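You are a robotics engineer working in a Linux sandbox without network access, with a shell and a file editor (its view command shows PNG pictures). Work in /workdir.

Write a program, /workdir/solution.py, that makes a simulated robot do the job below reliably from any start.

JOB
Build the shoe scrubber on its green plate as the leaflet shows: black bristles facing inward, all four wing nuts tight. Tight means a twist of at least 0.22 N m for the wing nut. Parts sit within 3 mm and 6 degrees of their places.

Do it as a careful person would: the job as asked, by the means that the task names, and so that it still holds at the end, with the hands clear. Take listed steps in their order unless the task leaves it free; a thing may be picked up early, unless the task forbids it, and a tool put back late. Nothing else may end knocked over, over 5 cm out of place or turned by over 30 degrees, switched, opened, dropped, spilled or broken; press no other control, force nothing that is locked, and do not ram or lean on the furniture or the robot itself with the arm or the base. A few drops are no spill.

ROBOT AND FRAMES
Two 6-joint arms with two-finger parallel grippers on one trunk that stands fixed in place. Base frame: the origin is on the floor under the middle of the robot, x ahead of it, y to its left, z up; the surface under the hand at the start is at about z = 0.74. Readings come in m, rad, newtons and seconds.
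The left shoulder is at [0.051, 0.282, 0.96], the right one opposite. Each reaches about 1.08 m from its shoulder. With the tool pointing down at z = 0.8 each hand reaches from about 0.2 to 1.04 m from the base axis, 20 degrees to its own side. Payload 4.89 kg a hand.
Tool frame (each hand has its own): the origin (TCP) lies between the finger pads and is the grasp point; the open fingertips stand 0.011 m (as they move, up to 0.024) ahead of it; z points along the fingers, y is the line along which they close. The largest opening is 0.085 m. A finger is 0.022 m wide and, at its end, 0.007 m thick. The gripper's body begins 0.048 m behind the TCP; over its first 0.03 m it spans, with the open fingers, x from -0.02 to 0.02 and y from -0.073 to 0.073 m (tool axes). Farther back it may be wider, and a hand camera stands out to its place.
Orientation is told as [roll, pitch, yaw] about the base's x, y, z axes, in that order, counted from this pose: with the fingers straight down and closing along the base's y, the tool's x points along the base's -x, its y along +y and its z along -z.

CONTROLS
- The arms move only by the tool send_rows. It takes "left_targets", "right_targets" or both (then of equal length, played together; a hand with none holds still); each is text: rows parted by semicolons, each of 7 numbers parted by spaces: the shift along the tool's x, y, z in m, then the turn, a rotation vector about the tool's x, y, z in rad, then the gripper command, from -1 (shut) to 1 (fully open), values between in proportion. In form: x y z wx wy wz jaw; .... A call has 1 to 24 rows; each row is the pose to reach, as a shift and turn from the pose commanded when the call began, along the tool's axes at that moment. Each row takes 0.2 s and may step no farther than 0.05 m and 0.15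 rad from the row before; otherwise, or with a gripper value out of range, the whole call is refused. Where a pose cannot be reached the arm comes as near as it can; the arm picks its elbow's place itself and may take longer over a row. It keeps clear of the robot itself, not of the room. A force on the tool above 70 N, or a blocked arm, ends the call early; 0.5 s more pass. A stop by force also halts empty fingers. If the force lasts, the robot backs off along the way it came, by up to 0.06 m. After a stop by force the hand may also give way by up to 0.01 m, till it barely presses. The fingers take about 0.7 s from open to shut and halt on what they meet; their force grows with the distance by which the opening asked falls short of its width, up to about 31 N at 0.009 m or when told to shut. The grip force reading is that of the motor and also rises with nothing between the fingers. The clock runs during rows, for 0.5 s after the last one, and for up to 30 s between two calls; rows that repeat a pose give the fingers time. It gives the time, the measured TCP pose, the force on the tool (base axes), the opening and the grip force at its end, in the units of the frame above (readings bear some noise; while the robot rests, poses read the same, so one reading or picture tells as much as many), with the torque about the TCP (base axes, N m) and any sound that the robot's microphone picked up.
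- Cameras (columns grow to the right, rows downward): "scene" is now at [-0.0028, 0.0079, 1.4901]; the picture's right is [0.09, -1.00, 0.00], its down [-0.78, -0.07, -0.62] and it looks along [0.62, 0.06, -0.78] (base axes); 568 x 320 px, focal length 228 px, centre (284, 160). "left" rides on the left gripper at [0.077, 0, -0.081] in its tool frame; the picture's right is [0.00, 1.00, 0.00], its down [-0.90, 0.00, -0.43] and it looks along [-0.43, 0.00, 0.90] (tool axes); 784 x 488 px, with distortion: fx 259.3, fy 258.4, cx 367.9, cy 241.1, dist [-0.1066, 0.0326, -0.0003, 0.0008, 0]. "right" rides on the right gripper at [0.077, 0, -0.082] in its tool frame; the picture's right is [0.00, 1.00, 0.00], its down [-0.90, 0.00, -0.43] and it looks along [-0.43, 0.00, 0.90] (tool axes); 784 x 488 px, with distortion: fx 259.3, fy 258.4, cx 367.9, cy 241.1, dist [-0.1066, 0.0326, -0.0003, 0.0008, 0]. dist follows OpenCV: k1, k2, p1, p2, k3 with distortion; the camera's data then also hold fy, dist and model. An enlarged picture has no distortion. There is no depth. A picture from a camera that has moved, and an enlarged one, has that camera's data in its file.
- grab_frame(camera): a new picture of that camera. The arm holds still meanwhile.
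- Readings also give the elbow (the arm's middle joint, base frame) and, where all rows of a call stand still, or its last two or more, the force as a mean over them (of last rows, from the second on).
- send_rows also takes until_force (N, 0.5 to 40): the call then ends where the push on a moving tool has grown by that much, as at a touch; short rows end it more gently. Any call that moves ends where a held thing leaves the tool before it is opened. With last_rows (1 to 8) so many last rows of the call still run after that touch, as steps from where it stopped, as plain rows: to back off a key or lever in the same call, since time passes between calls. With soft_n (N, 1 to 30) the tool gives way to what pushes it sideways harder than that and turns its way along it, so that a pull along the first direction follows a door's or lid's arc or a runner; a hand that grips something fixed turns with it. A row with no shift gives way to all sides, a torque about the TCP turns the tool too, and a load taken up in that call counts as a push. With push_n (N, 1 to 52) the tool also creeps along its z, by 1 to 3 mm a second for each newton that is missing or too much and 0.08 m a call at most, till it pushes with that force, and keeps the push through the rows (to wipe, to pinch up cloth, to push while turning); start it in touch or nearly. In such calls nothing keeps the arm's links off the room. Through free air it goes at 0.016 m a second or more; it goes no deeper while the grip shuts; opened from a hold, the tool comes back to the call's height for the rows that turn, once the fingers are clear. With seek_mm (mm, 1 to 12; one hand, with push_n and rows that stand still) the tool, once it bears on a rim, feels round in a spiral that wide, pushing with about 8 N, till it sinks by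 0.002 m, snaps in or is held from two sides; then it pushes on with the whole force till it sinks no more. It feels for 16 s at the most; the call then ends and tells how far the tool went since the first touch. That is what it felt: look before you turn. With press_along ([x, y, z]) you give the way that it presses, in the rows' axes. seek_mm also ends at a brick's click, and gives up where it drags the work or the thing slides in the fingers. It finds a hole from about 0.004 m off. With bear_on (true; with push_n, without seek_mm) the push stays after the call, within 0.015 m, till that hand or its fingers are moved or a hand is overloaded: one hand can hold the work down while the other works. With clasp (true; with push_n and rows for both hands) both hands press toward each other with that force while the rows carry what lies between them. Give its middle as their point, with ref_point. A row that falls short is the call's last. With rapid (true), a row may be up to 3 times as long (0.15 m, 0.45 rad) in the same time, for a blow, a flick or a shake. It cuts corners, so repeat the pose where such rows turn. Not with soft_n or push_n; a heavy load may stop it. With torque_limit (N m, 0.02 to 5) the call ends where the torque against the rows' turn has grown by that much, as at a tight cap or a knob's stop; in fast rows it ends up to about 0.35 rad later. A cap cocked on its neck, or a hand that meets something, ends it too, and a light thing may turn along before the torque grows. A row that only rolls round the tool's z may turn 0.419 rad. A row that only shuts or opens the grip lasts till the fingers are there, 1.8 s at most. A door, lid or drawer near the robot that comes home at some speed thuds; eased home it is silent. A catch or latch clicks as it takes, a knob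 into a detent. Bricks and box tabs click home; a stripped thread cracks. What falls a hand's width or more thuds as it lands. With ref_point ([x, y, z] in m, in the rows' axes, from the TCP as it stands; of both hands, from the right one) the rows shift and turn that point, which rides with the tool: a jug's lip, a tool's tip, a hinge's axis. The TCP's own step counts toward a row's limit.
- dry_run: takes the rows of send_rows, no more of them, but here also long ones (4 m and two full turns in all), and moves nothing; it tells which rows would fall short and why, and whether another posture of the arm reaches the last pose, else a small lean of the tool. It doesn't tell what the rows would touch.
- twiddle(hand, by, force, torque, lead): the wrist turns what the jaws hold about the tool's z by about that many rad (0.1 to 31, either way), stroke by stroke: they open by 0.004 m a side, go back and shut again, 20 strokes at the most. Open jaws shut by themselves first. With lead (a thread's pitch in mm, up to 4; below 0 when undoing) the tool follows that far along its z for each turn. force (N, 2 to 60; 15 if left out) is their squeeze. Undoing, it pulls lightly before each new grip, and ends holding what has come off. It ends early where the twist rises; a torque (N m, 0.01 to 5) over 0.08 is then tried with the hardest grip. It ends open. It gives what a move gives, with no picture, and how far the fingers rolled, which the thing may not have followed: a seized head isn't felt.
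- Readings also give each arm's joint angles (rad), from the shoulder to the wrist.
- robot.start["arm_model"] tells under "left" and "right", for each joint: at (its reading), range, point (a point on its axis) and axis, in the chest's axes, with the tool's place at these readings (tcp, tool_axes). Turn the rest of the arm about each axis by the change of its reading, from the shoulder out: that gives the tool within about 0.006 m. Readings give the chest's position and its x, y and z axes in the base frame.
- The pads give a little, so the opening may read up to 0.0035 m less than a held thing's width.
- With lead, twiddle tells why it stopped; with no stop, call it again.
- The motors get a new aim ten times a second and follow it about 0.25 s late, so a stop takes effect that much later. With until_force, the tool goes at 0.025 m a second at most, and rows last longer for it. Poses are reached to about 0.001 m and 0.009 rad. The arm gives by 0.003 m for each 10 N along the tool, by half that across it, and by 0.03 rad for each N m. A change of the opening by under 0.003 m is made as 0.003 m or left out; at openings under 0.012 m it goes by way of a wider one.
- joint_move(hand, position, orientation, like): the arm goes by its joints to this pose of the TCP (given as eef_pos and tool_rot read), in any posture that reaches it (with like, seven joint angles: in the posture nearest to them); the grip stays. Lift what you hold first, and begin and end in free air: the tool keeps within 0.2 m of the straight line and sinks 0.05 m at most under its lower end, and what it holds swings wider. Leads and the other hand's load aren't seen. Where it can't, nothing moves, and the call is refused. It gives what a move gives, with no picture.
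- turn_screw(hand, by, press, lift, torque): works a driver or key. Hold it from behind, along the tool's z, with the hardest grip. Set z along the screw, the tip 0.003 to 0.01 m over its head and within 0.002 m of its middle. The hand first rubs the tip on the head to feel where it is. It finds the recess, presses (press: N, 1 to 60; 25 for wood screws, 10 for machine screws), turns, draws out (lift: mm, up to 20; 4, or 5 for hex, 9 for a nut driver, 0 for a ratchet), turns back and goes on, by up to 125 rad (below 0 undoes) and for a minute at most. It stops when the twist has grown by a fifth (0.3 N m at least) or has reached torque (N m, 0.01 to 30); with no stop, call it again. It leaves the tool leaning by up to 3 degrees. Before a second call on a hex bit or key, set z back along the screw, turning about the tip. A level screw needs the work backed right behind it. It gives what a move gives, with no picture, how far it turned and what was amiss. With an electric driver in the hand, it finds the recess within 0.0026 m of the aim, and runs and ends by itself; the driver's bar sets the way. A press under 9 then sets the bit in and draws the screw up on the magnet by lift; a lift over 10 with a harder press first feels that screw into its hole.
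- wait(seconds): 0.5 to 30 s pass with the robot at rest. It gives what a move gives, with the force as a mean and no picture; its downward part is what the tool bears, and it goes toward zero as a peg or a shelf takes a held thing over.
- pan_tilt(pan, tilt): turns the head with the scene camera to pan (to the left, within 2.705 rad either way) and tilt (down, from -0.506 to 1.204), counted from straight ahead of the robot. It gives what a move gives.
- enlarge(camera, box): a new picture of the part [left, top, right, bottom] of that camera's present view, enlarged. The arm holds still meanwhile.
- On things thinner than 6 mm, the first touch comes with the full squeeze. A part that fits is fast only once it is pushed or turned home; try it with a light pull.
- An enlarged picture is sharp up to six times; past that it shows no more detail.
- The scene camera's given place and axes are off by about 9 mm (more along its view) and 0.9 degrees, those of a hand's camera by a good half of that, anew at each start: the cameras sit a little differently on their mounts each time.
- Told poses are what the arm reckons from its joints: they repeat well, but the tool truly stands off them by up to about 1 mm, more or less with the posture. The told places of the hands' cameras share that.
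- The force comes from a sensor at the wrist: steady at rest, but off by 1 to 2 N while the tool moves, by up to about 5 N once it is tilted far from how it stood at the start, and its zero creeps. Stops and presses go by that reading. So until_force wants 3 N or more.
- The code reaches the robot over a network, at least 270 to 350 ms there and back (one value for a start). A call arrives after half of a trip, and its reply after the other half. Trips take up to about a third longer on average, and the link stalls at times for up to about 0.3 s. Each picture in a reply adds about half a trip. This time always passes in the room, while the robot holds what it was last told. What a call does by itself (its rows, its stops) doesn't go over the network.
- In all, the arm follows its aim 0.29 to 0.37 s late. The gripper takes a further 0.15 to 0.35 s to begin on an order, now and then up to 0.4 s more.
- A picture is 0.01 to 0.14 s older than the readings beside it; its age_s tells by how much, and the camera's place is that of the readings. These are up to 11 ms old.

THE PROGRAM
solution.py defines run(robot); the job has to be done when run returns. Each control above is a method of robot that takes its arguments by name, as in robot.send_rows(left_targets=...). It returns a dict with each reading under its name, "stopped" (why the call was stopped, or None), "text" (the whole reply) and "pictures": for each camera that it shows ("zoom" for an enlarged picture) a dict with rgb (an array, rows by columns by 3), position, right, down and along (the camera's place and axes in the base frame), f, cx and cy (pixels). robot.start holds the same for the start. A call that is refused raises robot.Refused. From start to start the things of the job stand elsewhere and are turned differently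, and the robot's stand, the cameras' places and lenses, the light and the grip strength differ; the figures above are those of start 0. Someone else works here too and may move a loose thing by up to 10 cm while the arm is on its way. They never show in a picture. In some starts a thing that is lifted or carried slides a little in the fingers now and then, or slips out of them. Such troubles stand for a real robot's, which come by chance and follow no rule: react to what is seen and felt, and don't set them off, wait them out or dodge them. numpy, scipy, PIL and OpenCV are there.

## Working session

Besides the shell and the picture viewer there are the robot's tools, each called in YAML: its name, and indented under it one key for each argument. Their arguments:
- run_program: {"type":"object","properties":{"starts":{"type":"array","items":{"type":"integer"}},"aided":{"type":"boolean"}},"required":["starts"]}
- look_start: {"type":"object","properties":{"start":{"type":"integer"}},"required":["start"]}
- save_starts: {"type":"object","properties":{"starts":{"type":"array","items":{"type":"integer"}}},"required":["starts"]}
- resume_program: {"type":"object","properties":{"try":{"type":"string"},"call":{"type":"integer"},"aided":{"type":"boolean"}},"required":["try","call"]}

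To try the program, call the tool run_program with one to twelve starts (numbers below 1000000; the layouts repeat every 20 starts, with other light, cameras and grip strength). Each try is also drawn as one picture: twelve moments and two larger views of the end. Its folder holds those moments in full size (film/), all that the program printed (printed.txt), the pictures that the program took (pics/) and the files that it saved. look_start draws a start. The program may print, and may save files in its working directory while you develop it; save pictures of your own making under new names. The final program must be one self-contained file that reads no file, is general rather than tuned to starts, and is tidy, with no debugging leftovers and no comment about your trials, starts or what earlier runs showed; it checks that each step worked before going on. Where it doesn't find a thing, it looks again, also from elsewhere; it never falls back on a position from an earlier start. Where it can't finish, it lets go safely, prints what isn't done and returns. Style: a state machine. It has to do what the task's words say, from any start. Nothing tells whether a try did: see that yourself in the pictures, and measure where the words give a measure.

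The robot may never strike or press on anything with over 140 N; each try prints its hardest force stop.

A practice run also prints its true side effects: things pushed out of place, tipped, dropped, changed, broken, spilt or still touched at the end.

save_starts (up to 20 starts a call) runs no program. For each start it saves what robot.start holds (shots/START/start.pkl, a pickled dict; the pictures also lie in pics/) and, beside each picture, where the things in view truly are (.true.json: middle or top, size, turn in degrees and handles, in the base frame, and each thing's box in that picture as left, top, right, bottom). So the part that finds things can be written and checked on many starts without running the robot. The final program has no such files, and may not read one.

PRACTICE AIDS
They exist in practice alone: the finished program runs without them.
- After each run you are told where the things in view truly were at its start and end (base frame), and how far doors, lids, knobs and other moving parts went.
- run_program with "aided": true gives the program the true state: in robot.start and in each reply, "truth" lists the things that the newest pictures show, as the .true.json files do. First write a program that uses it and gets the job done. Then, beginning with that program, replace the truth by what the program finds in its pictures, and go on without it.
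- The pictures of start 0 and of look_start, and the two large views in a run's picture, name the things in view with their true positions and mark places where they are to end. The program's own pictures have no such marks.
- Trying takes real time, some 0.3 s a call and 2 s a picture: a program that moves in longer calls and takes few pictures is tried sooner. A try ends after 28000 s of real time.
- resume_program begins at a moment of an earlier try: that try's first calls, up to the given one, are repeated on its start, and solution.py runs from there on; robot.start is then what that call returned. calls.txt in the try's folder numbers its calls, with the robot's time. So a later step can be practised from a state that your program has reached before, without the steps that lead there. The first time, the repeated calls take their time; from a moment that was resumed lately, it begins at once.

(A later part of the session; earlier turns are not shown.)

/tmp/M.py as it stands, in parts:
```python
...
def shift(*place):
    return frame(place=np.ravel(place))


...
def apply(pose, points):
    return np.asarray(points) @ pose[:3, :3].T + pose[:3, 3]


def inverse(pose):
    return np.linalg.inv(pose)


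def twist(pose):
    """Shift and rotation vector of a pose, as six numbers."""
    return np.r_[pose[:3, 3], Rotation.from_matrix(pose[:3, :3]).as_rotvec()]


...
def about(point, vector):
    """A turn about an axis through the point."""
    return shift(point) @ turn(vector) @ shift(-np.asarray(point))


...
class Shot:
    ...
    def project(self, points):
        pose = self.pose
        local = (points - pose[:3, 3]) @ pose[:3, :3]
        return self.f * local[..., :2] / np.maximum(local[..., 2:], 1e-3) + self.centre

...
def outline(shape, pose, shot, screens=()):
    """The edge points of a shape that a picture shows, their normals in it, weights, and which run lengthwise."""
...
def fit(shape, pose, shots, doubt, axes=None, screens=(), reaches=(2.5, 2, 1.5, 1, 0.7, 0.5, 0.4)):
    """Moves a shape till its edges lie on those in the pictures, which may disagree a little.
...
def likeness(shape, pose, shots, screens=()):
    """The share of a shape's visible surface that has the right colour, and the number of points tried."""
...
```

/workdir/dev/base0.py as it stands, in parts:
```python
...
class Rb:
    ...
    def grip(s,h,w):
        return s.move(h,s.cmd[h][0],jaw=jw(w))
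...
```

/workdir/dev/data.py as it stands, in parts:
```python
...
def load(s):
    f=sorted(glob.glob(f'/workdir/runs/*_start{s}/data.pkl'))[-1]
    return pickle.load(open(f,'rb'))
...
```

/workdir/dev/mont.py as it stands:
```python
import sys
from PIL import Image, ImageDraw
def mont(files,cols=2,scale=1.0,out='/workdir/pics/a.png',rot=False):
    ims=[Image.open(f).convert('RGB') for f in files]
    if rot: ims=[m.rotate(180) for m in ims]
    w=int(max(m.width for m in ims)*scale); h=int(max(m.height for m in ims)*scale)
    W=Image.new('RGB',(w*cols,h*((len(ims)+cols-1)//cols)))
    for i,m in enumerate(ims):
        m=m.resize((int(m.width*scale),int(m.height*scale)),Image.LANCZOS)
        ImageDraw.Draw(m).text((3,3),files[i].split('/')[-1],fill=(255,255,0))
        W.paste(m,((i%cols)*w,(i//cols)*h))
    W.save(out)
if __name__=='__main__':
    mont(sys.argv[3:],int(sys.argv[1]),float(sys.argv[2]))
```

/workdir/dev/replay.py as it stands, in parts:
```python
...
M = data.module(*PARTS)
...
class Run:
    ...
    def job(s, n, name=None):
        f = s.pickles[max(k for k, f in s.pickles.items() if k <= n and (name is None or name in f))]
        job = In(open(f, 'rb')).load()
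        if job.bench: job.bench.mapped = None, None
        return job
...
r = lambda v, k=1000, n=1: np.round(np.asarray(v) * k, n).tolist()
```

View /workdir/pics/a.png

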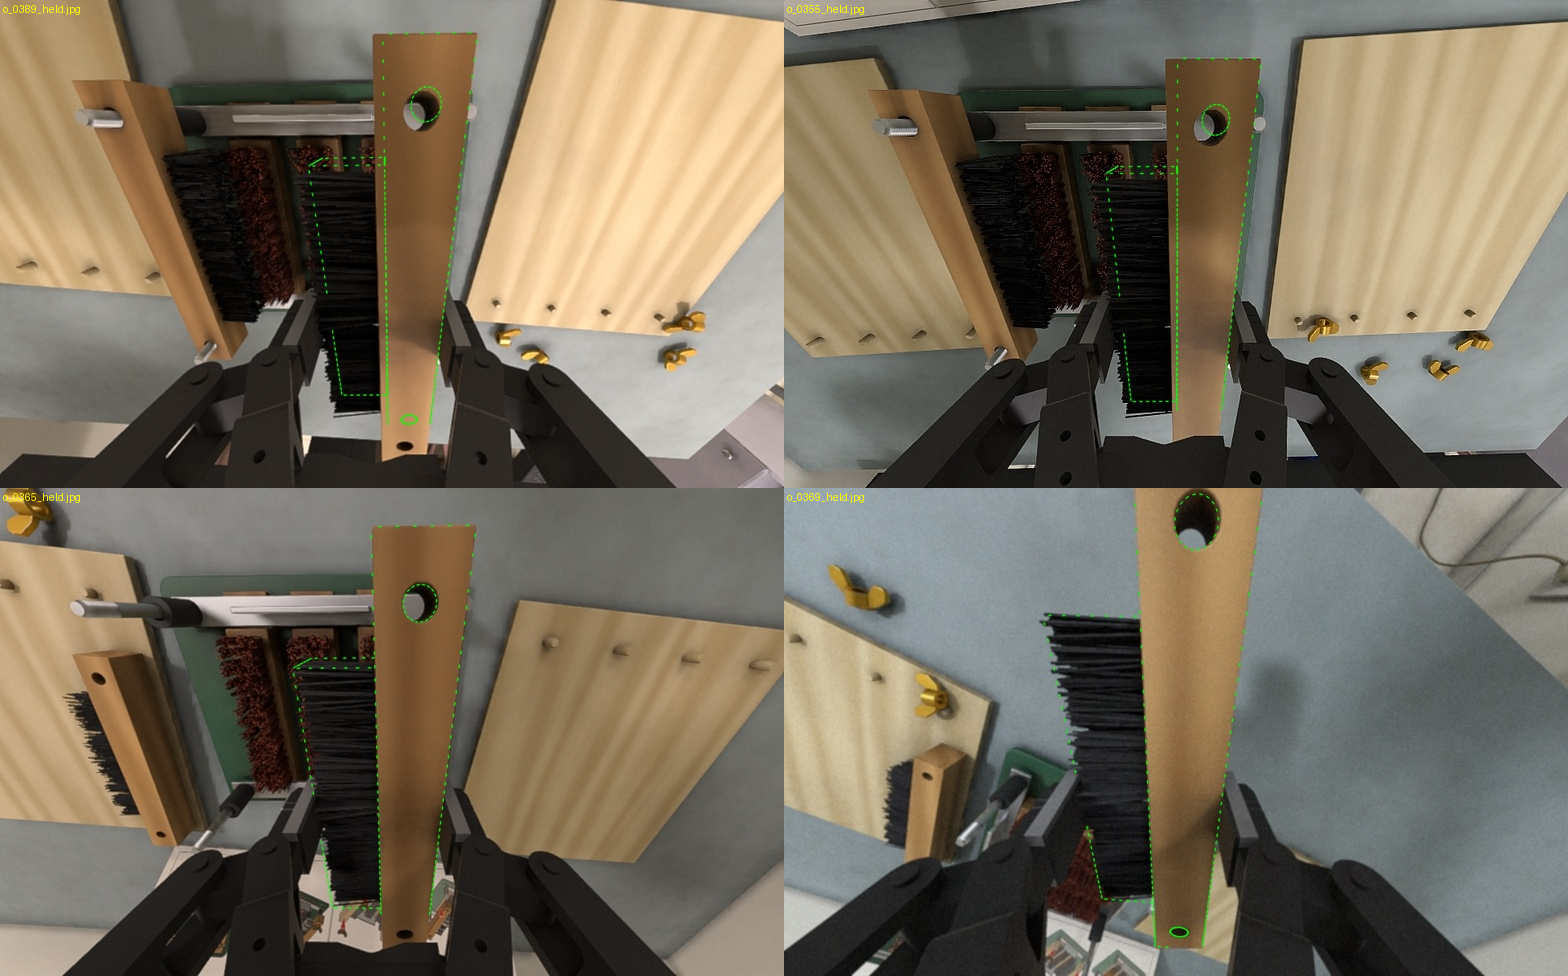

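```bash
cd /workdir; cat dev/p2_vision.py
```

```text
# ---------------------------------------------------------------- pictures

# Bounds of log(red / green), log(blue / green) and log(green), each counted from the table's.
COLOURS = {
    'brass': ((0.05, 0.55), (-3.0, -0.6), (-2.0, 1.0)),
    'wood': ((0.24, 0.48), (-0.6, -0.28), (-1.7, 0.5)),
    'red': ((0.3, 1.5), (-0.45, 0.1), (-3.5, -0.7)),
    'black': ((-0.11, 0.2), (-0.24, 0.15), (-3.5, -0.6)),
    'board': ((0.1, 0.24), (-0.38, -0.13), (-0.9, 0.7)),
    'green': ((-1.0, -0.12), (-0.5, -0.1), (-1.6, 0.3)),
    'steel': ((-0.3, 0.16), (-0.23, 0.08), (-1.1, 1.0)),
    'paper': ((0.035, 0.17), (-0.17, 0.0), (0.1, 1.2)),
    'table': ((-0.06, 0.035), (-0.035, 0.06), (-0.9, 0.5)),
}


def told_pose(picture):
    u, _, v = np.linalg.svd(np.array([picture['right'], picture['down'], picture['along']]).T)
    return frame(u @ v, picture['position'])


class Camera:
    """A camera with what calibration finds: fix mends its mount, bias the frame that its place is told in."""

    def __init__(self, robot, name):
        self.robot, self.name = robot, name
        self.lens = robot.start['pictures'][name]
        self.fix, self.bias = np.eye(4), np.eye(4)
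        self.table_colour = None

    def pixels(self, pose, points):
        """Where points lie in the camera's plain, distorted picture."""
        local = apply(inverse(pose), points)
        flat = local[:, :2] / np.maximum(local[:, 2:], 0.02)
        squared = np.minimum(np.sum(flat ** 2, 1, keepdims=True), 4)
        k1, k2 = self.lens.get('dist', (0, 0))[:2]
        flat = flat * (1 + k1 * squared + k2 * squared ** 2)
        return flat * (self.lens['f'], self.lens.get('fy', self.lens['f'])) + (self.lens['cx'], self.lens['cy'])

    def enlarge(self, pose, points, margin):
        size = np.array(self.lens['rgb'].shape[1::-1], float)
        padded = (np.reshape(points, (-1, 1, 3)) + margin * np.vstack([np.eye(3), -np.eye(3)])).reshape(-1, 3)
        pixels = np.clip(self.pixels(pose @ self.fix, padded), 0, size)
        low, high = pixels.min(0), pixels.max(0)
        half = size / 2 * max(np.max((high - low) / size), 1 / 6)
        middle = np.clip((low + high) / 2, half, size - half)
        area = [int(round(v)) for v in (*(middle - half), *(middle + half))]
        return Shot(self.robot.enlarge(camera=self.name, box=area)['pictures']['zoom'], self)

    def learn_table(self, shot, plate):
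        """Takes the table's colour from the bare stretch in front of the plate."""
        pixels = shot.project(plate[:3, 3] + grid(np.linspace(-0.27, -0.16, 20), np.linspace(-0.12, 0.12, 30), [0]))
        if shot.holds(pixels).sum() < 50:
            raise Trouble('the table in front of the plate is out of view')
        self.table_colour = np.median(sample(shot.rgb, pixels[None, shot.holds(pixels)])[0], 0)


class Shot:
    """An undistorted picture with the pose of its camera."""

    def __init__(self, picture, camera):
        self.rgb = np.float32(picture['rgb'])
        self.size = np.array(self.rgb.shape[1::-1])
        self.camera, self.told = camera, told_pose(picture)
        self.f, self.centre = picture['f'], np.array([picture['cx'], picture['cy']]) - 0.5
        self.screens = []

    @property
    def pose(self):
        return self.camera.bias @ self.told @ self.camera.fix

    def project(self, points):
        pose = self.pose
        local = (points - pose[:3, 3]) @ pose[:3, :3]
        return self.f * local[..., :2] / np.maximum(local[..., 2:], 1e-3) + self.centre

    def on_level(self, pixels, z):
        """The points at height z that these pixels show."""
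        pose = self.pose
        rays = np.c_[(pixels - self.centre) / self.f, np.ones(len(pixels))] @ pose[:3, :3].T
        return pose[:3, 3] + rays * ((z - pose[2, 3]) / np.minimum(rays[:, 2:], -1e-3))

    def pixel_size(self, point):
        return np.linalg.norm(point - self.told[:3, 3], axis=-1) / self.f

    @property
    def table_pixel(self):
        return (self.told[2, 3] - TABLE) / self.f

    @cached_property
    def tones(self):
        return np.log(cv2.GaussianBlur(self.rgb, (0, 0), 0.8) + 20)

    @cached_property
    def grain(self):
        """The least step in tone that counts as an edge."""
        steps = np.linalg.norm(self.tones[::3, 2:] - self.tones[::3, :-2], axis=2)
        return max(0.04, 3.5 * np.median(steps))

    @cached_property
    def masks(self):
        """For each material, where the picture has its colour."""
        red, green, blue = np.log((cv2.GaussianBlur(self.rgb, (0, 0), 1.0) + 8)
                                  / (self.camera.table_colour + 8)).transpose(2, 0, 1)
        hues = np.dstack([red - green, blue - green, green])
        table = cv2.inRange(hues, *np.transpose(COLOURS['table'])) > 0
        if table.mean() > 0.05:
            hues[..., 2] -= np.percentile(green[table], 70)
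        masks = {name: cv2.inRange(hues, *np.transpose(bounds)) // 255 for name, bounds in COLOURS.items()}
        near_brass = cv2.distanceTransform(1 - masks['brass'], cv2.DIST_L2, 3) < 0.01 / self.table_pixel
        masks['brass'] |= near_brass & ((self.rgb[..., :2].min(2) > 238) | (hues[..., 1] < -0.5))
        return masks

    @cached_property
    def ridges(self):
        """For eight directions, how near each pixel is to an edge that faces that way."""
        dx, dy = (np.int16(250 * cv2.Sobel(self.tones, cv2.CV_32F, *order)) for order in ((1, 0), (0, 1)))
        edges = cv2.Canny(dx, dy, 350 * self.grain, 700 * self.grain, L2gradient=True) > 0
        dx, dy = np.float32(dx), np.float32(dy)
        facing = np.arctan2(np.sum(2 * dx * dy, 2), np.sum(dx ** 2 - dy ** 2, 2))
        slack = max(2.0, 1.2 * MM / self.table_pixel)
        away = [cv2.distanceTransform(np.uint8(~edges | (np.cos(facing - k * PI / 4) < 0.75)), cv2.DIST_L2, 3)
                for k in range(8)]
        return np.exp(-np.square(np.minimum(away, 50) / slack))

    def holds(self, pixels, border=3):
        return np.all((pixels >= border) & (pixels < self.size - 1 - border), -1)

    def sees(self, points, screens=()):
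        """Which points are in the picture and not behind the hand or the given things."""
        seen = self.holds(self.project(points))
        for shape, pose in (*self.screens, *screens):
            back = inverse(pose)
            seen[seen] = ~shape.hides(apply(back, points[seen]), apply(back, self.pose[:3, 3]))
        return seen


def sample(image, pixels):
    pixels = np.float32(pixels)
    return cv2.remap(image, pixels[..., 0], pixels[..., 1], cv2.INTER_LINEAR, borderMode=cv2.BORDER_REPLICATE)


def green_patch(shot, z):
    """Middle, sides and turn of the largest green area, taken to lie at height z."""
    red, green, blue = cv2.GaussianBlur(shot.rgb, (0, 0), 1.5).transpose(2, 0, 1) + 4
    mask = np.uint8((green > 1.25 * red) & (green > 1.08 * blue))
    outlines = cv2.findContours(cv2.morphologyEx(mask, cv2.MORPH_OPEN, np.ones((3, 3))),
                                cv2.RETR_EXTERNAL, cv2.CHAIN_APPROX_NONE)[0]
    if not outlines:
        return None
    points = shot.on_level(max(outlines, key=cv2.contourArea)[:, 0], z)
    middle, sides, angle = cv2.minAreaRect(np.float32(points[:, :2]))
    return np.array(middle), np.array(sides), np.radians(angle)


def disc_response(shot, centre, radius, reach, step):
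    """How much like a bright level disc the places round the centre look."""
    count = round((reach + 2 * radius) / step)
    axis = np.arange(-count, count + 1) * step
    points = centre + np.stack([*np.meshgrid(axis, axis), np.zeros((len(axis),) * 2)], -1)
    patch = sample(shot.rgb[..., 0], shot.project(points))
    inner = axis[np.abs(axis) < 1.7 * radius]
    depth = radius - np.hypot(*np.meshgrid(inner, inner))
    kernel = depth * np.exp(-(depth / max(0.0005, 2 * step)) ** 2)
    kernel = np.where(kernel > 0, kernel / kernel[kernel > 0].sum(), -kernel / kernel[kernel < 0].sum())
    keep = np.abs(axis) <= reach
    return cv2.filter2D(patch, -1, np.float32(kernel))[keep][:, keep], points[keep][:, keep] - centre


MARKS = np.array([(x, y, PIN_TOP) for x, y in PINS] + [(x, y, STUD_TOP) for x, y in STUDS]) * MM
SEAM = np.array([0.01, 0, 0.004])       # between the shut fingers, on the camera's side (tool frame)
MARK_RADII = [2.8 * MM] * len(PINS) + [3 * MM] * len(STUDS)


def find_marks(shot, plate, reach):
    """Pixels of the tops of pins and studs, as (index, pixel, contrast)."""
    marks = apply(plate, MARKS)
    seen = np.flatnonzero(shot.sees(marks))
    if reach > 0.003:
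        seen = seen[seen < len(PINS)]
        if len(seen) < 4:
            return []
        answers = [disc_response(shot, marks[k], MARK_RADII[k], reach, 0.0005) for k in seen]
        total = sum(cv2.dilate(np.sqrt(np.maximum(r, 0)), np.ones((7, 7))) for r, _ in answers)
        total = cv2.blur(total, (7, 7))
        marks = marks + answers[0][1].reshape(-1, 3)[total.argmax()]
    found = []
    for k in seen:
        response, offsets = disc_response(shot, marks[k], MARK_RADII[k], min(reach, 0.003), 0.0001)
        found.append((k, shot.project(marks[k] + offsets.reshape(-1, 3)[response.argmax()]), response.max()))
    return found


def rough_plate(shot):
    """The plate's pose in one picture of an uncalibrated camera; its pins tell which way it lies."""
    patch = green_patch(shot, TABLE + PLATE_TOP * MM)
    if not patch:
        raise Trouble('the plate is not under the hand')
    poses = [shift(*patch[0], TABLE) @ turn((patch[2] + yaw) * Z) for yaw in (0, PI / 2)]
    return max(poses, key=lambda pose: sum(contrast for _, _, contrast in find_marks(shot, pose, 0.02)))


def find_seam(shot, tool):
    """The pixel between the shut fingers, found where their picture mirrors itself best."""
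    step = 0.05 * MM
    points = SEAM + grid([0], np.arange(-180, 181) * step, np.linspace(-0.008, 0.008, 17))
    slope = np.diff(sample(shot.tones, shot.project(apply(tool, points)).reshape(-1, 17, 2)).mean((1, 2)))
    match = -np.convolve(slope, slope)[len(slope) - 101:len(slope) + 100]
    return shot.project(apply(tool, SEAM + (match.argmax() - 100) * step / 2 * Y))


def calibrate(camera, shots, plate, fingers, tool):
    """Finds the camera's true place from views of the plate and one of the shut fingers, taken at the pose tool.

    Returns the plate's pose and the misfit.
    """
    start, six, misfit = plate, twist(camera.fix), np.inf
    guess = np.zeros(4)

    def plate_at(v):
        return shift(v[:3]) @ start @ turn(v[3] * Z)
    for reach in (0.02, 0.002, 0.001):
        found = [find_marks(shot, plate, reach) for shot in shots]
        if min(map(len, found)) < 4:
            return plate, np.inf
        seam = find_seam(fingers, tool)

        def residuals(v):
            camera.fix = untwist(v[:6])
            marks, errors = apply(plate_at(v[6:]), MARKS), [v[:3] / 0.05, v[3:6] / 0.1]
            errors.append([(fingers.project(apply(tool, SEAM)) - seam)[0] * (reach < 0.01)])
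            for shot, hits in zip(shots, found):
                points = marks[[k for k, _, _ in hits]]
                scale = np.linalg.norm(points - shot.told[:3, 3], axis=1, keepdims=True) / shot.f / MM
                errors.append(((shot.project(points) - [pixel for _, pixel, _ in hits]) * scale).ravel())
            return np.concatenate(errors)
        result = least_squares(residuals, np.r_[six, guess], loss='soft_l1', f_scale=0.3, x_scale=MM)
        six, guess = result.x[:6], result.x[6:]
        plate, misfit = plate_at(guess), np.percentile(np.abs(residuals(result.x)[6:]), 80) * MM
    return plate, misfit


# ---------------------------------------------------------------- fitting shapes to pictures

def outline(shape, pose, shot, screens=()):
    """The edge points of a shape that a picture shows, their normals in it, weights, and which run lengthwise."""
    eye, edges = apply(inverse(pose), shot.pose[:3, 3]), shape.edges
    view = unit(eye - edges[:, :3])
    a, b = np.sum(view * edges[:, 6:9], 1), np.sum(view * edges[:, 9:12], 1)
    keep = np.where(edges[:, 12] > 0, a * b < 0, np.maximum(a, b) > 0.03)
    keep[keep] = shot.sees(apply(pose, edges[keep, :3]), screens)
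    keep[keep] = ~shape.hides(edges[keep, :3], eye)
    edges, crease = edges[keep], (np.minimum(a, b) > 0)[keep]
    points = apply(pose, edges[:, :3])
    along = shot.project(points + 0.1 * MM * edges[:, 3:6] @ pose[:3, :3].T) - shot.project(points)
    length = np.linalg.norm(along, axis=1) * shot.pixel_size(points) / (0.1 * MM)
    weights = edges[:, 13] * np.minimum(length, 1) * np.where(crease, 0.6, 1)
    return points, unit(along[:, ::-1] * (1, -1)), weights, np.abs(edges[:, 3]) > 0.99


def nearest_edges(shot, points, normals, reach):
    """How far (m) along the normals the likeliest edges lie, and how clear they are (0 to 1)."""
    size = shot.pixel_size(points)
    spread = np.maximum(reach / size, 1.0)[:, None]
    steps = np.linspace(-2.5, 2.5, int(np.clip(10 * np.median(spread), 11, 61)) | 1)
    line = shot.project(points)[:, None] + (spread * steps)[..., None] * normals[:, None]
    across, beside = normals[:, None], normals[:, None, ::-1] * (1.2, -1.2)
    slope = np.linalg.norm(sum(sample(shot.tones, line + across + k * beside)
                               - sample(shot.tones, line - across + k * beside) for k in (-1, 0, 1)), axis=2) / 3
    left, middle, right = slope[:, :-2], slope[:, 1:-1], slope[:, 2:]
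    clear = (middle >= left) * (middle > right) * np.clip(middle / shot.grain - 0.5, 0, None)
    rows = np.arange(len(points))
    best = np.argmax(np.minimum(clear, 12) ** 0.5 * np.exp(-steps[1:-1] ** 2 / 2), 1)
    left, middle, right = left[rows, best], middle[rows, best], right[rows, best]
    fine = np.clip((right - left) / np.maximum(4 * middle - 2 * left - 2 * right, 1e-6), -0.5, 0.5)
    return (steps[best + 1] + fine * (steps[1] - steps[0])) * spread[:, 0] * size, np.minimum(clear[rows, best], 1)


def fit(shape, pose, shots, doubt, axes=None, screens=(), reaches=(2.5, 2, 1.5, 1, 0.7, 0.5, 0.4)):
    """Moves a shape till its edges lie on those in the pictures, which may disagree a little.

    doubt gives the six expected errors of the pose along and about the axes (level ones if left out).
    Returns the pose and the share of the visible edges that the pictures bear out.
    """
    axes = shift(apply(pose, shape.middle)) if axes is None else axes
    local, back, share = inverse(axes) @ pose, inverse(axes), 0.0
    slack = [0.002 * np.linalg.norm(axes[:3, 3] - shot.told[:3, 3]) * (len(shots) > 1) + 1e-6 for shot in shots]
    prior = np.diag(1 / np.square(np.r_[doubt, np.repeat(slack, 3)]))
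    state = np.zeros(len(prior))
    for reach in np.array(reaches) * MM:
        normal, pull, met, shown = prior.copy(), -prior @ state, np.zeros(2), np.zeros(2)
        for k, shot in enumerate(shots):
            own = np.r_[0:6, 6 + 3 * k:9 + 3 * k]
            points, normals, weights, lengthwise = outline(shape, shift(state[own[6:]]) @ pose, shot, screens)
            if len(points) < 5:
                continue
            errors, clear = nearest_edges(shot, points, normals, reach)
            ways, rays, along = normals @ shot.pose[:3, :2].T, points - shot.pose[:3, 3], shot.pose[:3, 2]
            ways = unit(ways - np.outer(np.sum(ways * rays, 1) / (rays @ along), along))
            turned = ways @ axes[:3, :3]
            rates = np.c_[turned, np.cross(apply(back, points) - state[:3], turned), ways]
            noise = np.maximum(reach, 0.8 * shot.pixel_size(points))
            trust = weights * clear / (1 + (errors / noise) ** 2) ** 2 / noise ** 2 / 4
            normal[np.ix_(own, own)] += rates.T @ (rates * trust[:, None])
            pull[own] += rates.T @ (errors * trust)
            met += np.bincount(lengthwise, weights * clear * (np.abs(errors) < 1.8 * noise), 2)
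            shown += np.bincount(lengthwise, weights, 2)
        state += np.linalg.solve(normal, pull)
        pose = axes @ untwist(state[:6]) @ local
        share = min(met.sum() / (shown.sum() + 1), met[0] / (shown[0] + 1) + 0.1)
    return pose, share


def surface(shape, pose, shot, screens=()):
    """The points of a shape's faces that a picture shows, with their materials."""
    eye, faces = apply(inverse(pose), shot.pose[:3, 3]), shape.faces
    keep = np.sum(unit(eye - faces[:, :3]) * faces[:, 3:], 1) > 0.3
    keep[keep] = ~shape.hides(faces[keep, :3], eye)
    keep[keep] = shot.sees(apply(pose, faces[keep, :3]), screens)
    return apply(pose, faces[keep, :3]), shape.colours[keep]


def look_up(shot, image, points, *layer):
    """The image's values where the points appear; nothing outside the picture."""
    pixels = shot.project(points)
    columns, rows = np.moveaxis(np.clip(pixels + 0.5, 0, shot.size - 1).astype(int), -1, 0)
    return image[(*layer, rows, columns)] * shot.holds(pixels, 0)


def likeness(shape, pose, shots, screens=()):
    """The share of a shape's visible surface that has the right colour, and the number of points tried."""
    right = tried = 0
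    for shot in shots:
        points, colours = surface(shape, pose, shot, screens)
        right += sum(look_up(shot, shot.masks[name], points[colours == name]).sum() for name in set(colours))
        tried += len(points)
    return right / max(tried, 1), tried


def search(shape, poses, shifts, shot, count):
    """The best few of the poses, each at its best shift, by edges and colours in one picture."""
    found = []
    for pose in poses:
        points, normals, weights, _ = outline(shape, pose, shot)
        faces, colours = surface(shape, pose, shot)
        if weights.sum() < 10 or len(faces) < 5:
            continue
        some = np.searchsorted(np.cumsum(weights), (np.arange(110) + 0.5) / 110 * weights.sum())
        facing = np.round(np.arctan2(normals[some, 1], normals[some, 0]) * 8 / PI).astype(int) % 8
        score = look_up(shot, shot.ridges, points[some] + shifts[:, None], facing).mean(1)
        faces, colours = faces[::len(faces) // 50 + 1], colours[::len(faces) // 50 + 1]
        tint = sum(look_up(shot, shot.masks[name], faces[colours == name] + shifts[:, None]).sum(1)
                   for name in set(colours)) / len(faces)
        score *= tint
        found.append((score.max(), shift(shifts[score.argmax()]) @ pose))
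    return sorted(found, key=lambda pair: -pair[0])[:count]
```

```bash
cd /workdir/dev; cat > t13.py <<'E'
from replay import *
np.set_printoptions(precision=3, suppress=True, linewidth=150)
for s, n in ((8, 389), (16, 355)):
    run = Run('019_start%d' % s); job = run.job(n, 'insert'); arm = job.arm
    shot = run.shot(n, arm, arm.width)
    shape, pose, axes = arm.held.shape, shot.tool @ arm.in_hand, shot.tool @ M.shift(arm.grip.point)
    sway = (0.03, 0.1, 0.02)
    def show(tag, out): print(s, tag, 'share %.2f' % out[1], r(M.twist(M.inverse(axes) @ out[0] @ M.inverse(pose) @ axes)), 'like %.2f' % M.likeness(shape, out[0], [shot])[0])
    show('first', M.fit(shape, pose, [shot], (0.001, 0.0005, 0.004, *sway), axes))
    show('tight', M.fit(shape, pose, [shot], (0.001, 0.0005, 0.0003, *sway), axes))
    for along in (0, 0.003, -0.003, 0.006, -0.006):
        for swing in (0, 0.04, -0.04):
            start = M.shift(along * axes[:3, 0]) @ M.about(axes[:3, 3], swing * axes[:3, 1]) @ pose
            show((along, swing), M.fit(shape, start, [shot], (0.003, 0.0005, 0.004, *sway), axes))
    import data
    im = np.uint8(shot.rgb).copy()
    p, nn, w, _ = M.outline(shape, pose, shot)
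    for q in shot.project(p): cv2.circle(im, tuple(np.int32(q)), 1, (0, 255, 0), -1)
    cv2.imwrite('/workdir/pics/h%d.png' % s, im[..., ::-1])
E
python t13.py; python mont.py 2 1 ../pics/h8.png ../pics/h16.png
```

```text
8 first share 0.98 [-0.1, -0.0, -0.3, -2.5, -4.8, 3.5] like 0.95
8 tight share 0.98 [-0.1, 0.1, -0.0, -6.4, -2.6, 3.3] like 0.95
8 (0, 0) share 0.98 [-0.1, -0.0, -0.3, -2.5, -4.5, 3.5] like 0.95
8 (0, 0.04) share 0.98 [-0.2, -0.0, -0.3, -2.4, -3.6, 3.3] like 0.95
8 (0, -0.04) share 0.98 [-0.1, -0.0, -0.3, -2.6, -5.3, 3.6] like 0.95
8 (0.003, 0) share 0.34 [2.4, -0.0, -0.3, -1.1, -7.4, 3.9] like 0.94
8 (0.003, 0.04) share 0.37 [1.2, -0.0, -0.4, -0.9, -6.3, 3.8] like 0.94
8 (0.003, -0.04) share 0.25 [2.5, -0.0, -0.3, -1.4, -7.4, 3.9] like 0.94
8 (-0.003, 0) share 0.67 [-0.9, -0.0, -0.4, -1.8, -7.2, 3.8] like 0.94
8 (-0.003, 0.04) share 0.64 [-0.9, -0.0, -0.4, -1.6, -6.5, 3.7] like 0.94
8 (-0.003, -0.04) share 0.63 [-0.8, -0.0, -0.4, -1.9, -7.9, 3.9] like 0.94
8 (0.006, 0) share 0.29 [6.3, -0.0, -0.3, -1.0, -7.2, 3.9] like 0.93
8 (0.006, 0.04) share 0.25 [6.1, 0.0, -0.3, -1.3, -6.8, 3.8] like 0.93
8 (0.006, -0.04) share 0.29 [6.3, -0.0, -0.3, -0.5, -8.2, 4.0] like 0.92
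8 (-0.006, 0) share 0.24 [-6.6, -0.0, -0.4, -1.2, -6.0, 3.6] like 0.93
8 (-0.006, 0.04) share 0.25 [-6.6, -0.0, -0.4, -0.9, -4.8, 3.4] like 0.93
8 (-0.006, -0.04) share 0.24 [-6.6, -0.0, -0.4, -1.2, -7.3, 3.9] like 0.93
16 first share 0.98 [-0.1, -0.1, -0.3, -7.5, 5.5, 3.2] like 0.80
16 tight share 0.98 [-0.1, -0.1, -0.0, -9.2, 8.0, 2.9] like 0.78
16 (0, 0) share 0.98 [-0.1, -0.1, -0.3, -7.5, 5.4, 3.2] like 0.80
16 (0, 0.04) share 0.98 [-0.1, -0.1, -0.2, -7.3, 6.5, 3.0] like 0.80
16 (0, -0.04) share 0.98 [-0.1, -0.1, -0.3, -7.7, 4.2, 3.3] like 0.80
16 (0.003, 0) share 0.86 [0.4, -0.1, -0.2, -7.7, 4.3, 3.2] like 0.78
16 (0.003, 0.04) share 0.97 [0.3, -0.1, -0.2, -7.7, 5.7, 3.0] like 0.78
16 (0.003, -0.04) share 0.43 [1.3, -0.1, -0.3, -7.3, 3.1, 3.3] like 0.79
16 (-0.003, 0) share 0.98 [-0.2, -0.1, -0.3, -6.7, 5.5, 3.2] like 0.80
16 (-0.003, 0.04) share 0.97 [-0.5, -0.1, -0.3, -7.0, 4.5, 3.1] like 0.80
16 (-0.003, -0.04) share 0.98 [-0.2, -0.1, -0.4, -6.8, 4.8, 3.2] like 0.80
16 (0.006, 0) share 0.19 [7.1, -0.1, -0.3, -7.4, 2.2, 3.4] like 0.77
16 (0.006, 0.04) share 0.29 [5.3, -0.1, -0.2, -7.4, 5.6, 3.1] like 0.77
16 (0.006, -0.04) share 0.20 [7.0, -0.1, -0.4, -7.4, 1.4, 3.5] like 0.77
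16 (-0.006, 0) share 0.25 [-6.9, -0.1, -0.2, -7.5, 6.8, 2.9] like 0.80
16 (-0.006, 0.04) share 0.25 [-6.9, -0.1, -0.2, -7.2, 8.1, 2.6] like 0.80
16 (-0.006, -0.04) share 0.25 [-6.9, -0.1, -0.2, -7.8, 5.2, 3.1] like 0.80
```

View /workdir/pics/a.png

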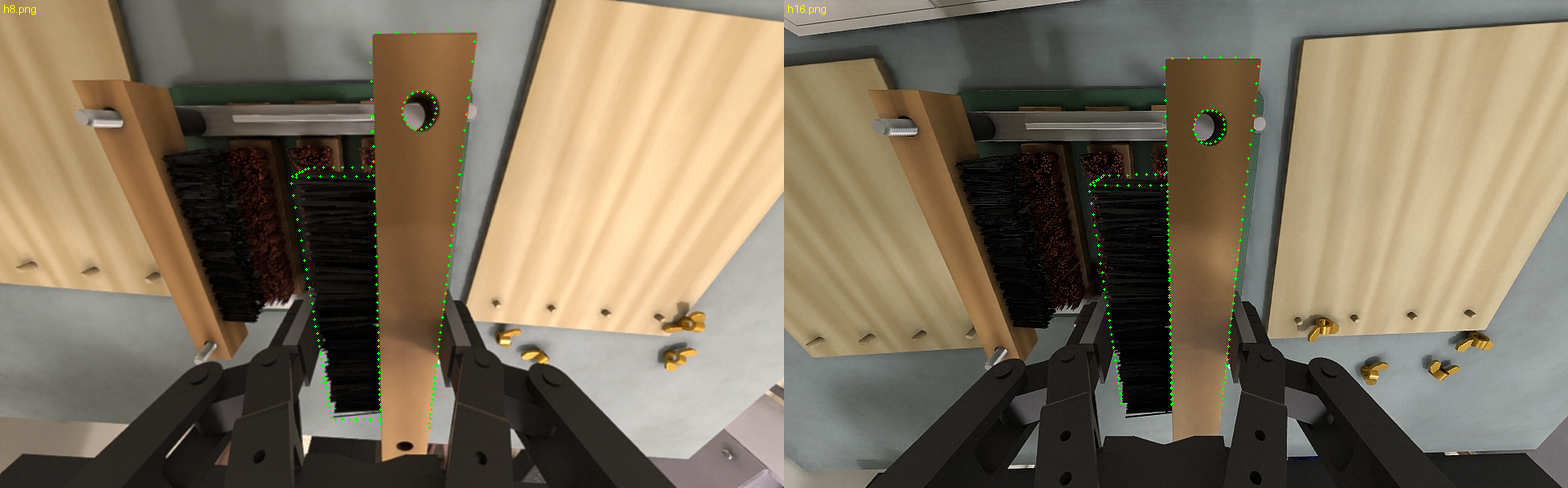

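```bash
cd /workdir/dev; sed -n '386,392p' ../runs/019_start8/calls.txt | cut -c1-200; ls ../runs/019_start8 | grep -v "^o_\|^s_"; cat > t14.py <<'E'
from replay import *
np.set_printoptions(precision=4, suppress=True, linewidth=150)
for s, n in ((8, 389), (16, 355)):
    run = Run('019_start%d' % s); job = run.job(n, 'insert'); arm = job.arm
    for k in (n, n + 1, n + 2):
        shot = run.shot(k, arm, arm.width)
        print(s, k, r(shot.tool[:3, 3]), r(M.twist(shot.tool @ M.inverse(M.DOWN))[3:]), r(M.apply(shot.tool @ arm.in_hand, arm.held.shape.middle)), json.load(open(run.pics[k][:-3] + 'json')).get('age_s'))
E
python t14.py
```

```text
386 950.4 s send_rows
387 956.6 s send_rows
388 958.8 s send_rows
389 959.4 s enlarge
390 961.2 s enlarge
391 962.0 s enlarge
392 963.6 s send_rows
calls.txt
film
film.png
log.txt
pics
printed.txt
solution.py
8 389 [660.6, -43.5, 892.3] [4.9, 3.4, -3046.2] [661.1, -43.3, 878.3] 0.029
8 390 [660.5, -43.5, 892.3] [4.7, 3.3, -3046.3] [661.1, -43.3, 878.3] 0.048
8 391 [660.5, -43.5, 892.3] [4.7, 3.3, -3046.3] [661.1, -43.3, 878.3] 0.051
16 355 [598.9, 4.9, 890.6] [2.9, -0.7, 3088.9] [599.0, 5.0, 877.6] 0.121
16 356 [598.9, 5.0, 890.6] [3.0, -0.7, 3088.7] [599.0, 5.1, 877.6] 0.113
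16 357 [598.9, 5.0, 890.6] [3.0, -0.7, 3088.7] [599.0, 5.1, 877.6] 0.091
```

```bash
cd /workdir/runs/019_start14/.link; head -c 1500 answer10 | strings | head -40; echo; python - <<'E'
import pickle, json
for n in (10, 11):
    b = open('answer%d' % n, 'rb').read()
    try: d = pickle.loads(b)
    except Exception: d = json.loads(b)
    def k(d, p=''):
        for a, v in (d.items() if isinstance(d, dict) else enumerate(d)):
            print(p, a, str(v)[:70] if not isinstance(v, dict) else '')
            if isinstance(v, dict) and len(p) < 2: k(v, p + ' ')
    k(d); print('--')
E
```

```text
 stopped None
 text 2.04 times; it has an f, cx and cy of its own
 2.04 times; it has an f, cx and cy of its own 
 truth [{'name': 'green scrubber plate', 'centre': [0.588, -0.001, 0.789], 's
 pictures 
  zoom pics/012_zoom
--
 stopped None
 text clock: 22.9
left_eef_pos: [0.5702, 0.0378, 0.9847]
left_tool_rot: [-0.
 clock 22.9
 left_eef_pos [0.5702, 0.0378, 0.9847]
 left_tool_rot [-0.15, -0.026, 1.4]
 left_ft_force [0.6, -0.2, -0.1]
 left_torque [0.03, 0.07, 0.0]
 left_width 0.0852
 left_grasp_force 0.0
 left_joint angles [0.457, 0.319, 0.0, 1.653, 2.108, 1.637, 1.85]
 left_elbow [0.1769, 0.3551, 1.363]
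 right_eef_pos [0.2801, -0.4098, 1.0999]
 right_tool_rot [0.0, 0.0, 0.0]
 right_ft_force [0.1, 0.3, 0.6]
 right_torque [-0.04, 0.02, 0.0]
 right_width 0.0852
 right_grasp_force 0.1
 right_joint angles [-0.607, -0.808, 0.0, 2.152, 1.344, 1.571, -0.607]
 right_elbow [-0.188, -0.2388, 1.254]
 left joints allow a turn about the tool's z of [4.887, -1.222]
 chest position [0.0001, 0.0002, 0.96]
 chest axes [[1.0, 0.0, 0.0], [0.0, 1.0, 0.0], [0.0, 0.0, 1.0]]
 head pan, tilt [0.0, 0.902]
 truth [{'name': 'green scrubber plate', 'centre': [0.588, -0.001, 0.789], 's
 pictures 
--bash: strings: command not found
```

```bash
cd /workdir; show(){ n=$(grep -n "TROUBLE $2" runs/019_start$1/log.txt | head -1 | cut -d: -f1); sed -n "$((n-$3)),$((n+$4))p" runs/019_start$1/log.txt | cut -c1-175; }; echo == 11; show 11 "the side brush does not go" 44 0 | grep -v "plate share" | head -16; show 11 "stopped in row 4" 26 22 | grep -v "plate share"; echo; show 11 "the side brush is not home" 22 0 | grep -v "plate share"
```

```text
== 11
  plan side brush [772.0, -179.0, 763.0] price 1.0 right  tool z [0.0, 0.0, -1.0] lean 0
inspect #311 t=751 cpu=106
  examine side brush q 0.91 moved 0.2 at [771.0, -269.0, 764.0] tilt 0 err [-0.9, 1.2, -0.0] true tilt 0
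  plan side brush [771.0, -269.0, 764.0] price 0.9 right  tool z [-0.0, 0.0, -1.0] lean 0
pick #315 t=762 cpu=107
  jaws 85.2 85.1
  feel from [-0.0, 0.3, -46.7, -0.0, 2.0, 4.0] to [-0.3, 0.1, -0.2, -0.0, 2.0, 2.0] False [0.8, 0.3, 0.4]
  settle side brush q 0.88 moved [-0.3, -0.2, 0.0] at [771.0, -269.0, 764.0] tilt 0 err [-1.1, 1.0, -0.0] true tilt 0
  jaws 72.8 73.2
  feel from [-0.4, 0.3, -50.3, 0.2, -1.2, 2.0] to [-0.3, -0.3, -0.1, 0.2, -1.2, 2.0] False [1.2, 0.8, 0.6]
  jaws 0 52.8
  feel from [-0.1, -0.1, 15.0, 0.1, -0.4, -2.3] to [0.2, -0.4, 0.8, 0.1, -0.4, -2.3] False [0.1, 0.3, -0.9]
carry #323 t=782 cpu=108
insert #323 t=782 cpu=108
  held True share 0.80 off [5.2, -0.7, 0.0, -44.7, -6.3, 9.2] w 52.8 at [707.0, -14.0, 877.0] tilt 3 err [-1.4, -1.7, 0.3] true tilt 0
  feel from [1.0, -2.9, -74.5, 2.4, 4.4, -2.7] to [0.2, -2.5, -50.9, 2.4, 4.4, -2.7] True [0.5, 0.6, -1.4]
  feel from [1.7, -3.2, -74.3, -1.0, -3.8, 1.6] to [0.8, -3.0, -48.8, -1.0, -1.8, 1.5] True [1.6, 0.9, 1.0]
  feel from [-0.2, 1.3, 25.9, 0.0, -0.0, 0.0] to [0.2, -0.1, 0.4, 0.0, -0.0, 0.0] False [1.5, 0.4, -1.9]
  held True share 0.85 off [0.5, -0.7, 8.3, -53.0, 2.9, 2.6] w 52.8 at [706.0, -9.0, 879.0] tilt 0 err [-1.7, 2.1, -0.2] true tilt 2
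  feel from [-0.1, -3.8, -74.0, -2.0, 1.0, 2.2] to [-0.3, -0.3, -3.1, -2.0, 3.0, 2.1] True [1.2, 0.6, 1.2]
  jaws 72.8 72.4
verify #436 t=998 cpu=116
  jaws 85.2 85.1
  settle side brush q 0.87 moved [0.0, -1.4, 1.6] at [677.0, -9.0, 808.0] tilt 1 err [-0.1, 0.6, 0.9] true tilt 1
choose #439 t=1003 cpu=116
  plan side brush [507.0, -6.0, 754.0] price 3.8 right  tool z [-0.26, -0.15, -0.96] lean 0
inspect #439 t=1003 cpu=116
  examine side brush q 0.95 moved 1.0 at [506.0, -6.0, 755.0] tilt 0 err [-1.0, 1.1, -0.2] true tilt 0
  plan side brush [506.0, -6.0, 755.0] price 3.2 left  tool z [0.0, -0.0, -1.0] lean 0
pick #443 t=1014 cpu=117
  jaws 85.2 85.1
  feel from [0.9, 0.6, -54.7, 2.0, 0.0, 2.5] to [-0.0, 0.1, 0.2, 2.0, 0.0, 0.5] False [0.3, 0.2, 1.2]
  settle side brush q 0.98 moved [-0.2, -0.3, 0.1] at [506.0, -6.0, 755.0] tilt 0 err [-1.1, 0.7, -0.1] true tilt 0
  jaws 72.8 73.2
  feel from [0.4, -0.2, -49.8, 0.3, -2.2, 6.3] to [0.2, 0.1, 0.1, 0.4, -2.2, -2.7] False [0.3, -0.1, 1.4]
  jaws 0 53.2
  feel from [0.0, 0.1, 15.0, 0.1, -0.8, -1.0] to [0.2, -0.1, -0.1, 0.1, -0.8, -1.0] False [0.6, -0.2, -0.9]
carry #452 t=1041 cpu=118
insert #452 t=1041 cpu=118
    #453 l {} pos [506.0, -6.0, 887.1] F [0.3, 0.7, 0.2] T [-0.09, 0.05, -0.03] w 42.4 row 4 (left hand): the held thing left the tool; the comman
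  TROUBLE stopped in row 4 (left hand): the held thing left the tool; the commanded pose is now the measured one
recover #453 t=1043 cpu=118
  feel from [-0.1, 0.3, -0.6, 0.0, 2.4, -1.8] to [-0.2, 0.3, -0.7, 1.0, 4.4, -1.8] False [0.9, 0.4, 0.1]
  feel from [-0.0, -0.0, 6.4, -0.0, -0.0, 0.0] to [-0.0, -0.1, 0.1, 2.0, 1.0, -0.0] False [0.3, 0.1, 0.3]
carry #455 t=1046 cpu=118
set_down #455 t=1046 cpu=118
  held False share 0.31 off [-0.1, 0.0, -0.0, 0.0, 0.0, 0.0] w 0.0 at [506.0, -6.0, 879.0] tilt 0 err [0.8, -0.0, 123.7] true tilt 0
  feel from [0.2, -0.4, -125.1, 3.0, -3.0, -3.6] to [-0.4, -0.4, -36.3, 3.0, -2.0, -1.6] True [0.1, 0.2, 1.4]
  TROUBLE the side brush did not meet the table
recover #459 t=1058 cpu=118
  feel from [-0.1, 0.2, -0.4, 0.6, 2.6, -1.1] to [-0.1, 0.2, -0.4, 0.6, 2.6, -1.1] False [0.5, 0.7, -0.6]
  jaws 7.0 8.0
  feel from [0.0, -0.1, 29.8, 0.0, -0.0, 0.0] to [0.7, 0.7, 0.1, 0.0, -0.0, 0.0] False [0.4, 0.0, 0.2]
  feel from [0.5, 0.6, 64.5, 0.0, -0.0, 0.0] to [-0.2, -0.0, 0.0, 0.0, -1.0, 0.0] False [0.4, 0.4, -0.4]
choose #463 t=1067 cpu=119
survey #463 t=1067 cpu=119
  jaws 85.2 85.1
  room {'right': -602.0, 'left': 618.0, 'front': 326.0, 'back': 1130.0, 'foot': 922.0, 'leaflet': [-214.0, 234.0]}
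    plate at [757.0, -8.0, 788.0] tilt 0 err [-0.3, 1.2, -1.3] true tilt 0
    tray at [742.0, 273.0, 750.0] tilt 0
    tray at [741.0, -270.0, 750.0] tilt 0
    red brush at [757.0, -8.0, 770.0] tilt 0 err [-0.3, 0.2, -0.0] true tilt 0

  feel from [-0.4, -0.0, -49.1, 3.2, -0.1, 4.7] to [-0.6, -0.4, -0.7, 3.2, -0.1, 4.7] False [0.6, 0.4, 0.1]
  jaws 0 53.2
  feel from [-0.1, -0.2, 14.7, 1.2, -0.0, 1.7] to [0.2, -0.2, 0.4, 1.2, -0.0, 1.7] False [0.9, 0.6, -1.3]
carry #493 t=1141 cpu=128
insert #493 t=1141 cpu=128
  held True share 0.72 off [0.5, 1.1, 0.7, 39.6, 1.7, 6.3] w 52.8 at [807.0, -6.0, 879.0] tilt 2 err [-1.7, 0.4, 0.5] true tilt 0
  feel from [0.5, 3.4, -74.4, -0.4, 4.0, -3.7] to [0.6, 1.4, -40.1, -2.4, -0.0, -1.9] True [-0.2, 1.1, 1.2]
  feel from [0.6, 1.4, -40.1, -2.4, -0.0, -1.9] to [0.7, 1.2, -39.6, -2.4, -1.0, -1.9] True [-0.7, 1.0, -0.8]
  feel from [0.1, -1.5, 35.3, 0.0, 0.0, 0.0] to [-0.5, 0.1, 0.1, -0.0, 0.1, -2.0] False [0.8, 0.0, -1.5]
  held True share 0.94 off [0.9, 1.4, 0.6, 35.4, -69.4, 6.6] w 52.8 at [806.0, -6.0, 878.0] tilt 4 err [-0.7, 1.0, -0.6] true tilt 5
  feel from [4.8, 2.4, -75.1, 1.0, 1.9, -4.6] to [1.8, 0.9, -25.4, -1.2, -3.3, -0.8] True [1.8, 1.7, -5.0]
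  feel from [1.8, 0.9, -25.4, -1.2, -3.3, -0.8] to [1.7, 0.9, -25.3, -1.2, 3.7, -0.5] True [-0.1, -0.2, -1.2]
  feel from [-3.6, -1.8, 49.7, 0.0, -0.0, 0.0] to [-3.3, -1.6, 47.2, 4.1, 0.0, -1.0] True [-0.7, -0.8, -1.5]
  jaws 72.8 73.2
verify #511 t=1174 cpu=129
  jaws 85.2 85.1
  settle side brush q 0.61 moved [0.0, 0.4, 0.9] at [836.0, -6.0, 830.0] tilt 2 err [-1.3, 1.2, 0.5] true tilt 4
  settle side brush q 0.88 moved [0.4, -0.5, 0.7] at [836.0, -6.0, 829.0] tilt 4 err [-1.1, 0.8, 0.1] true tilt 4
  TROUBLE the side brush is not home
```

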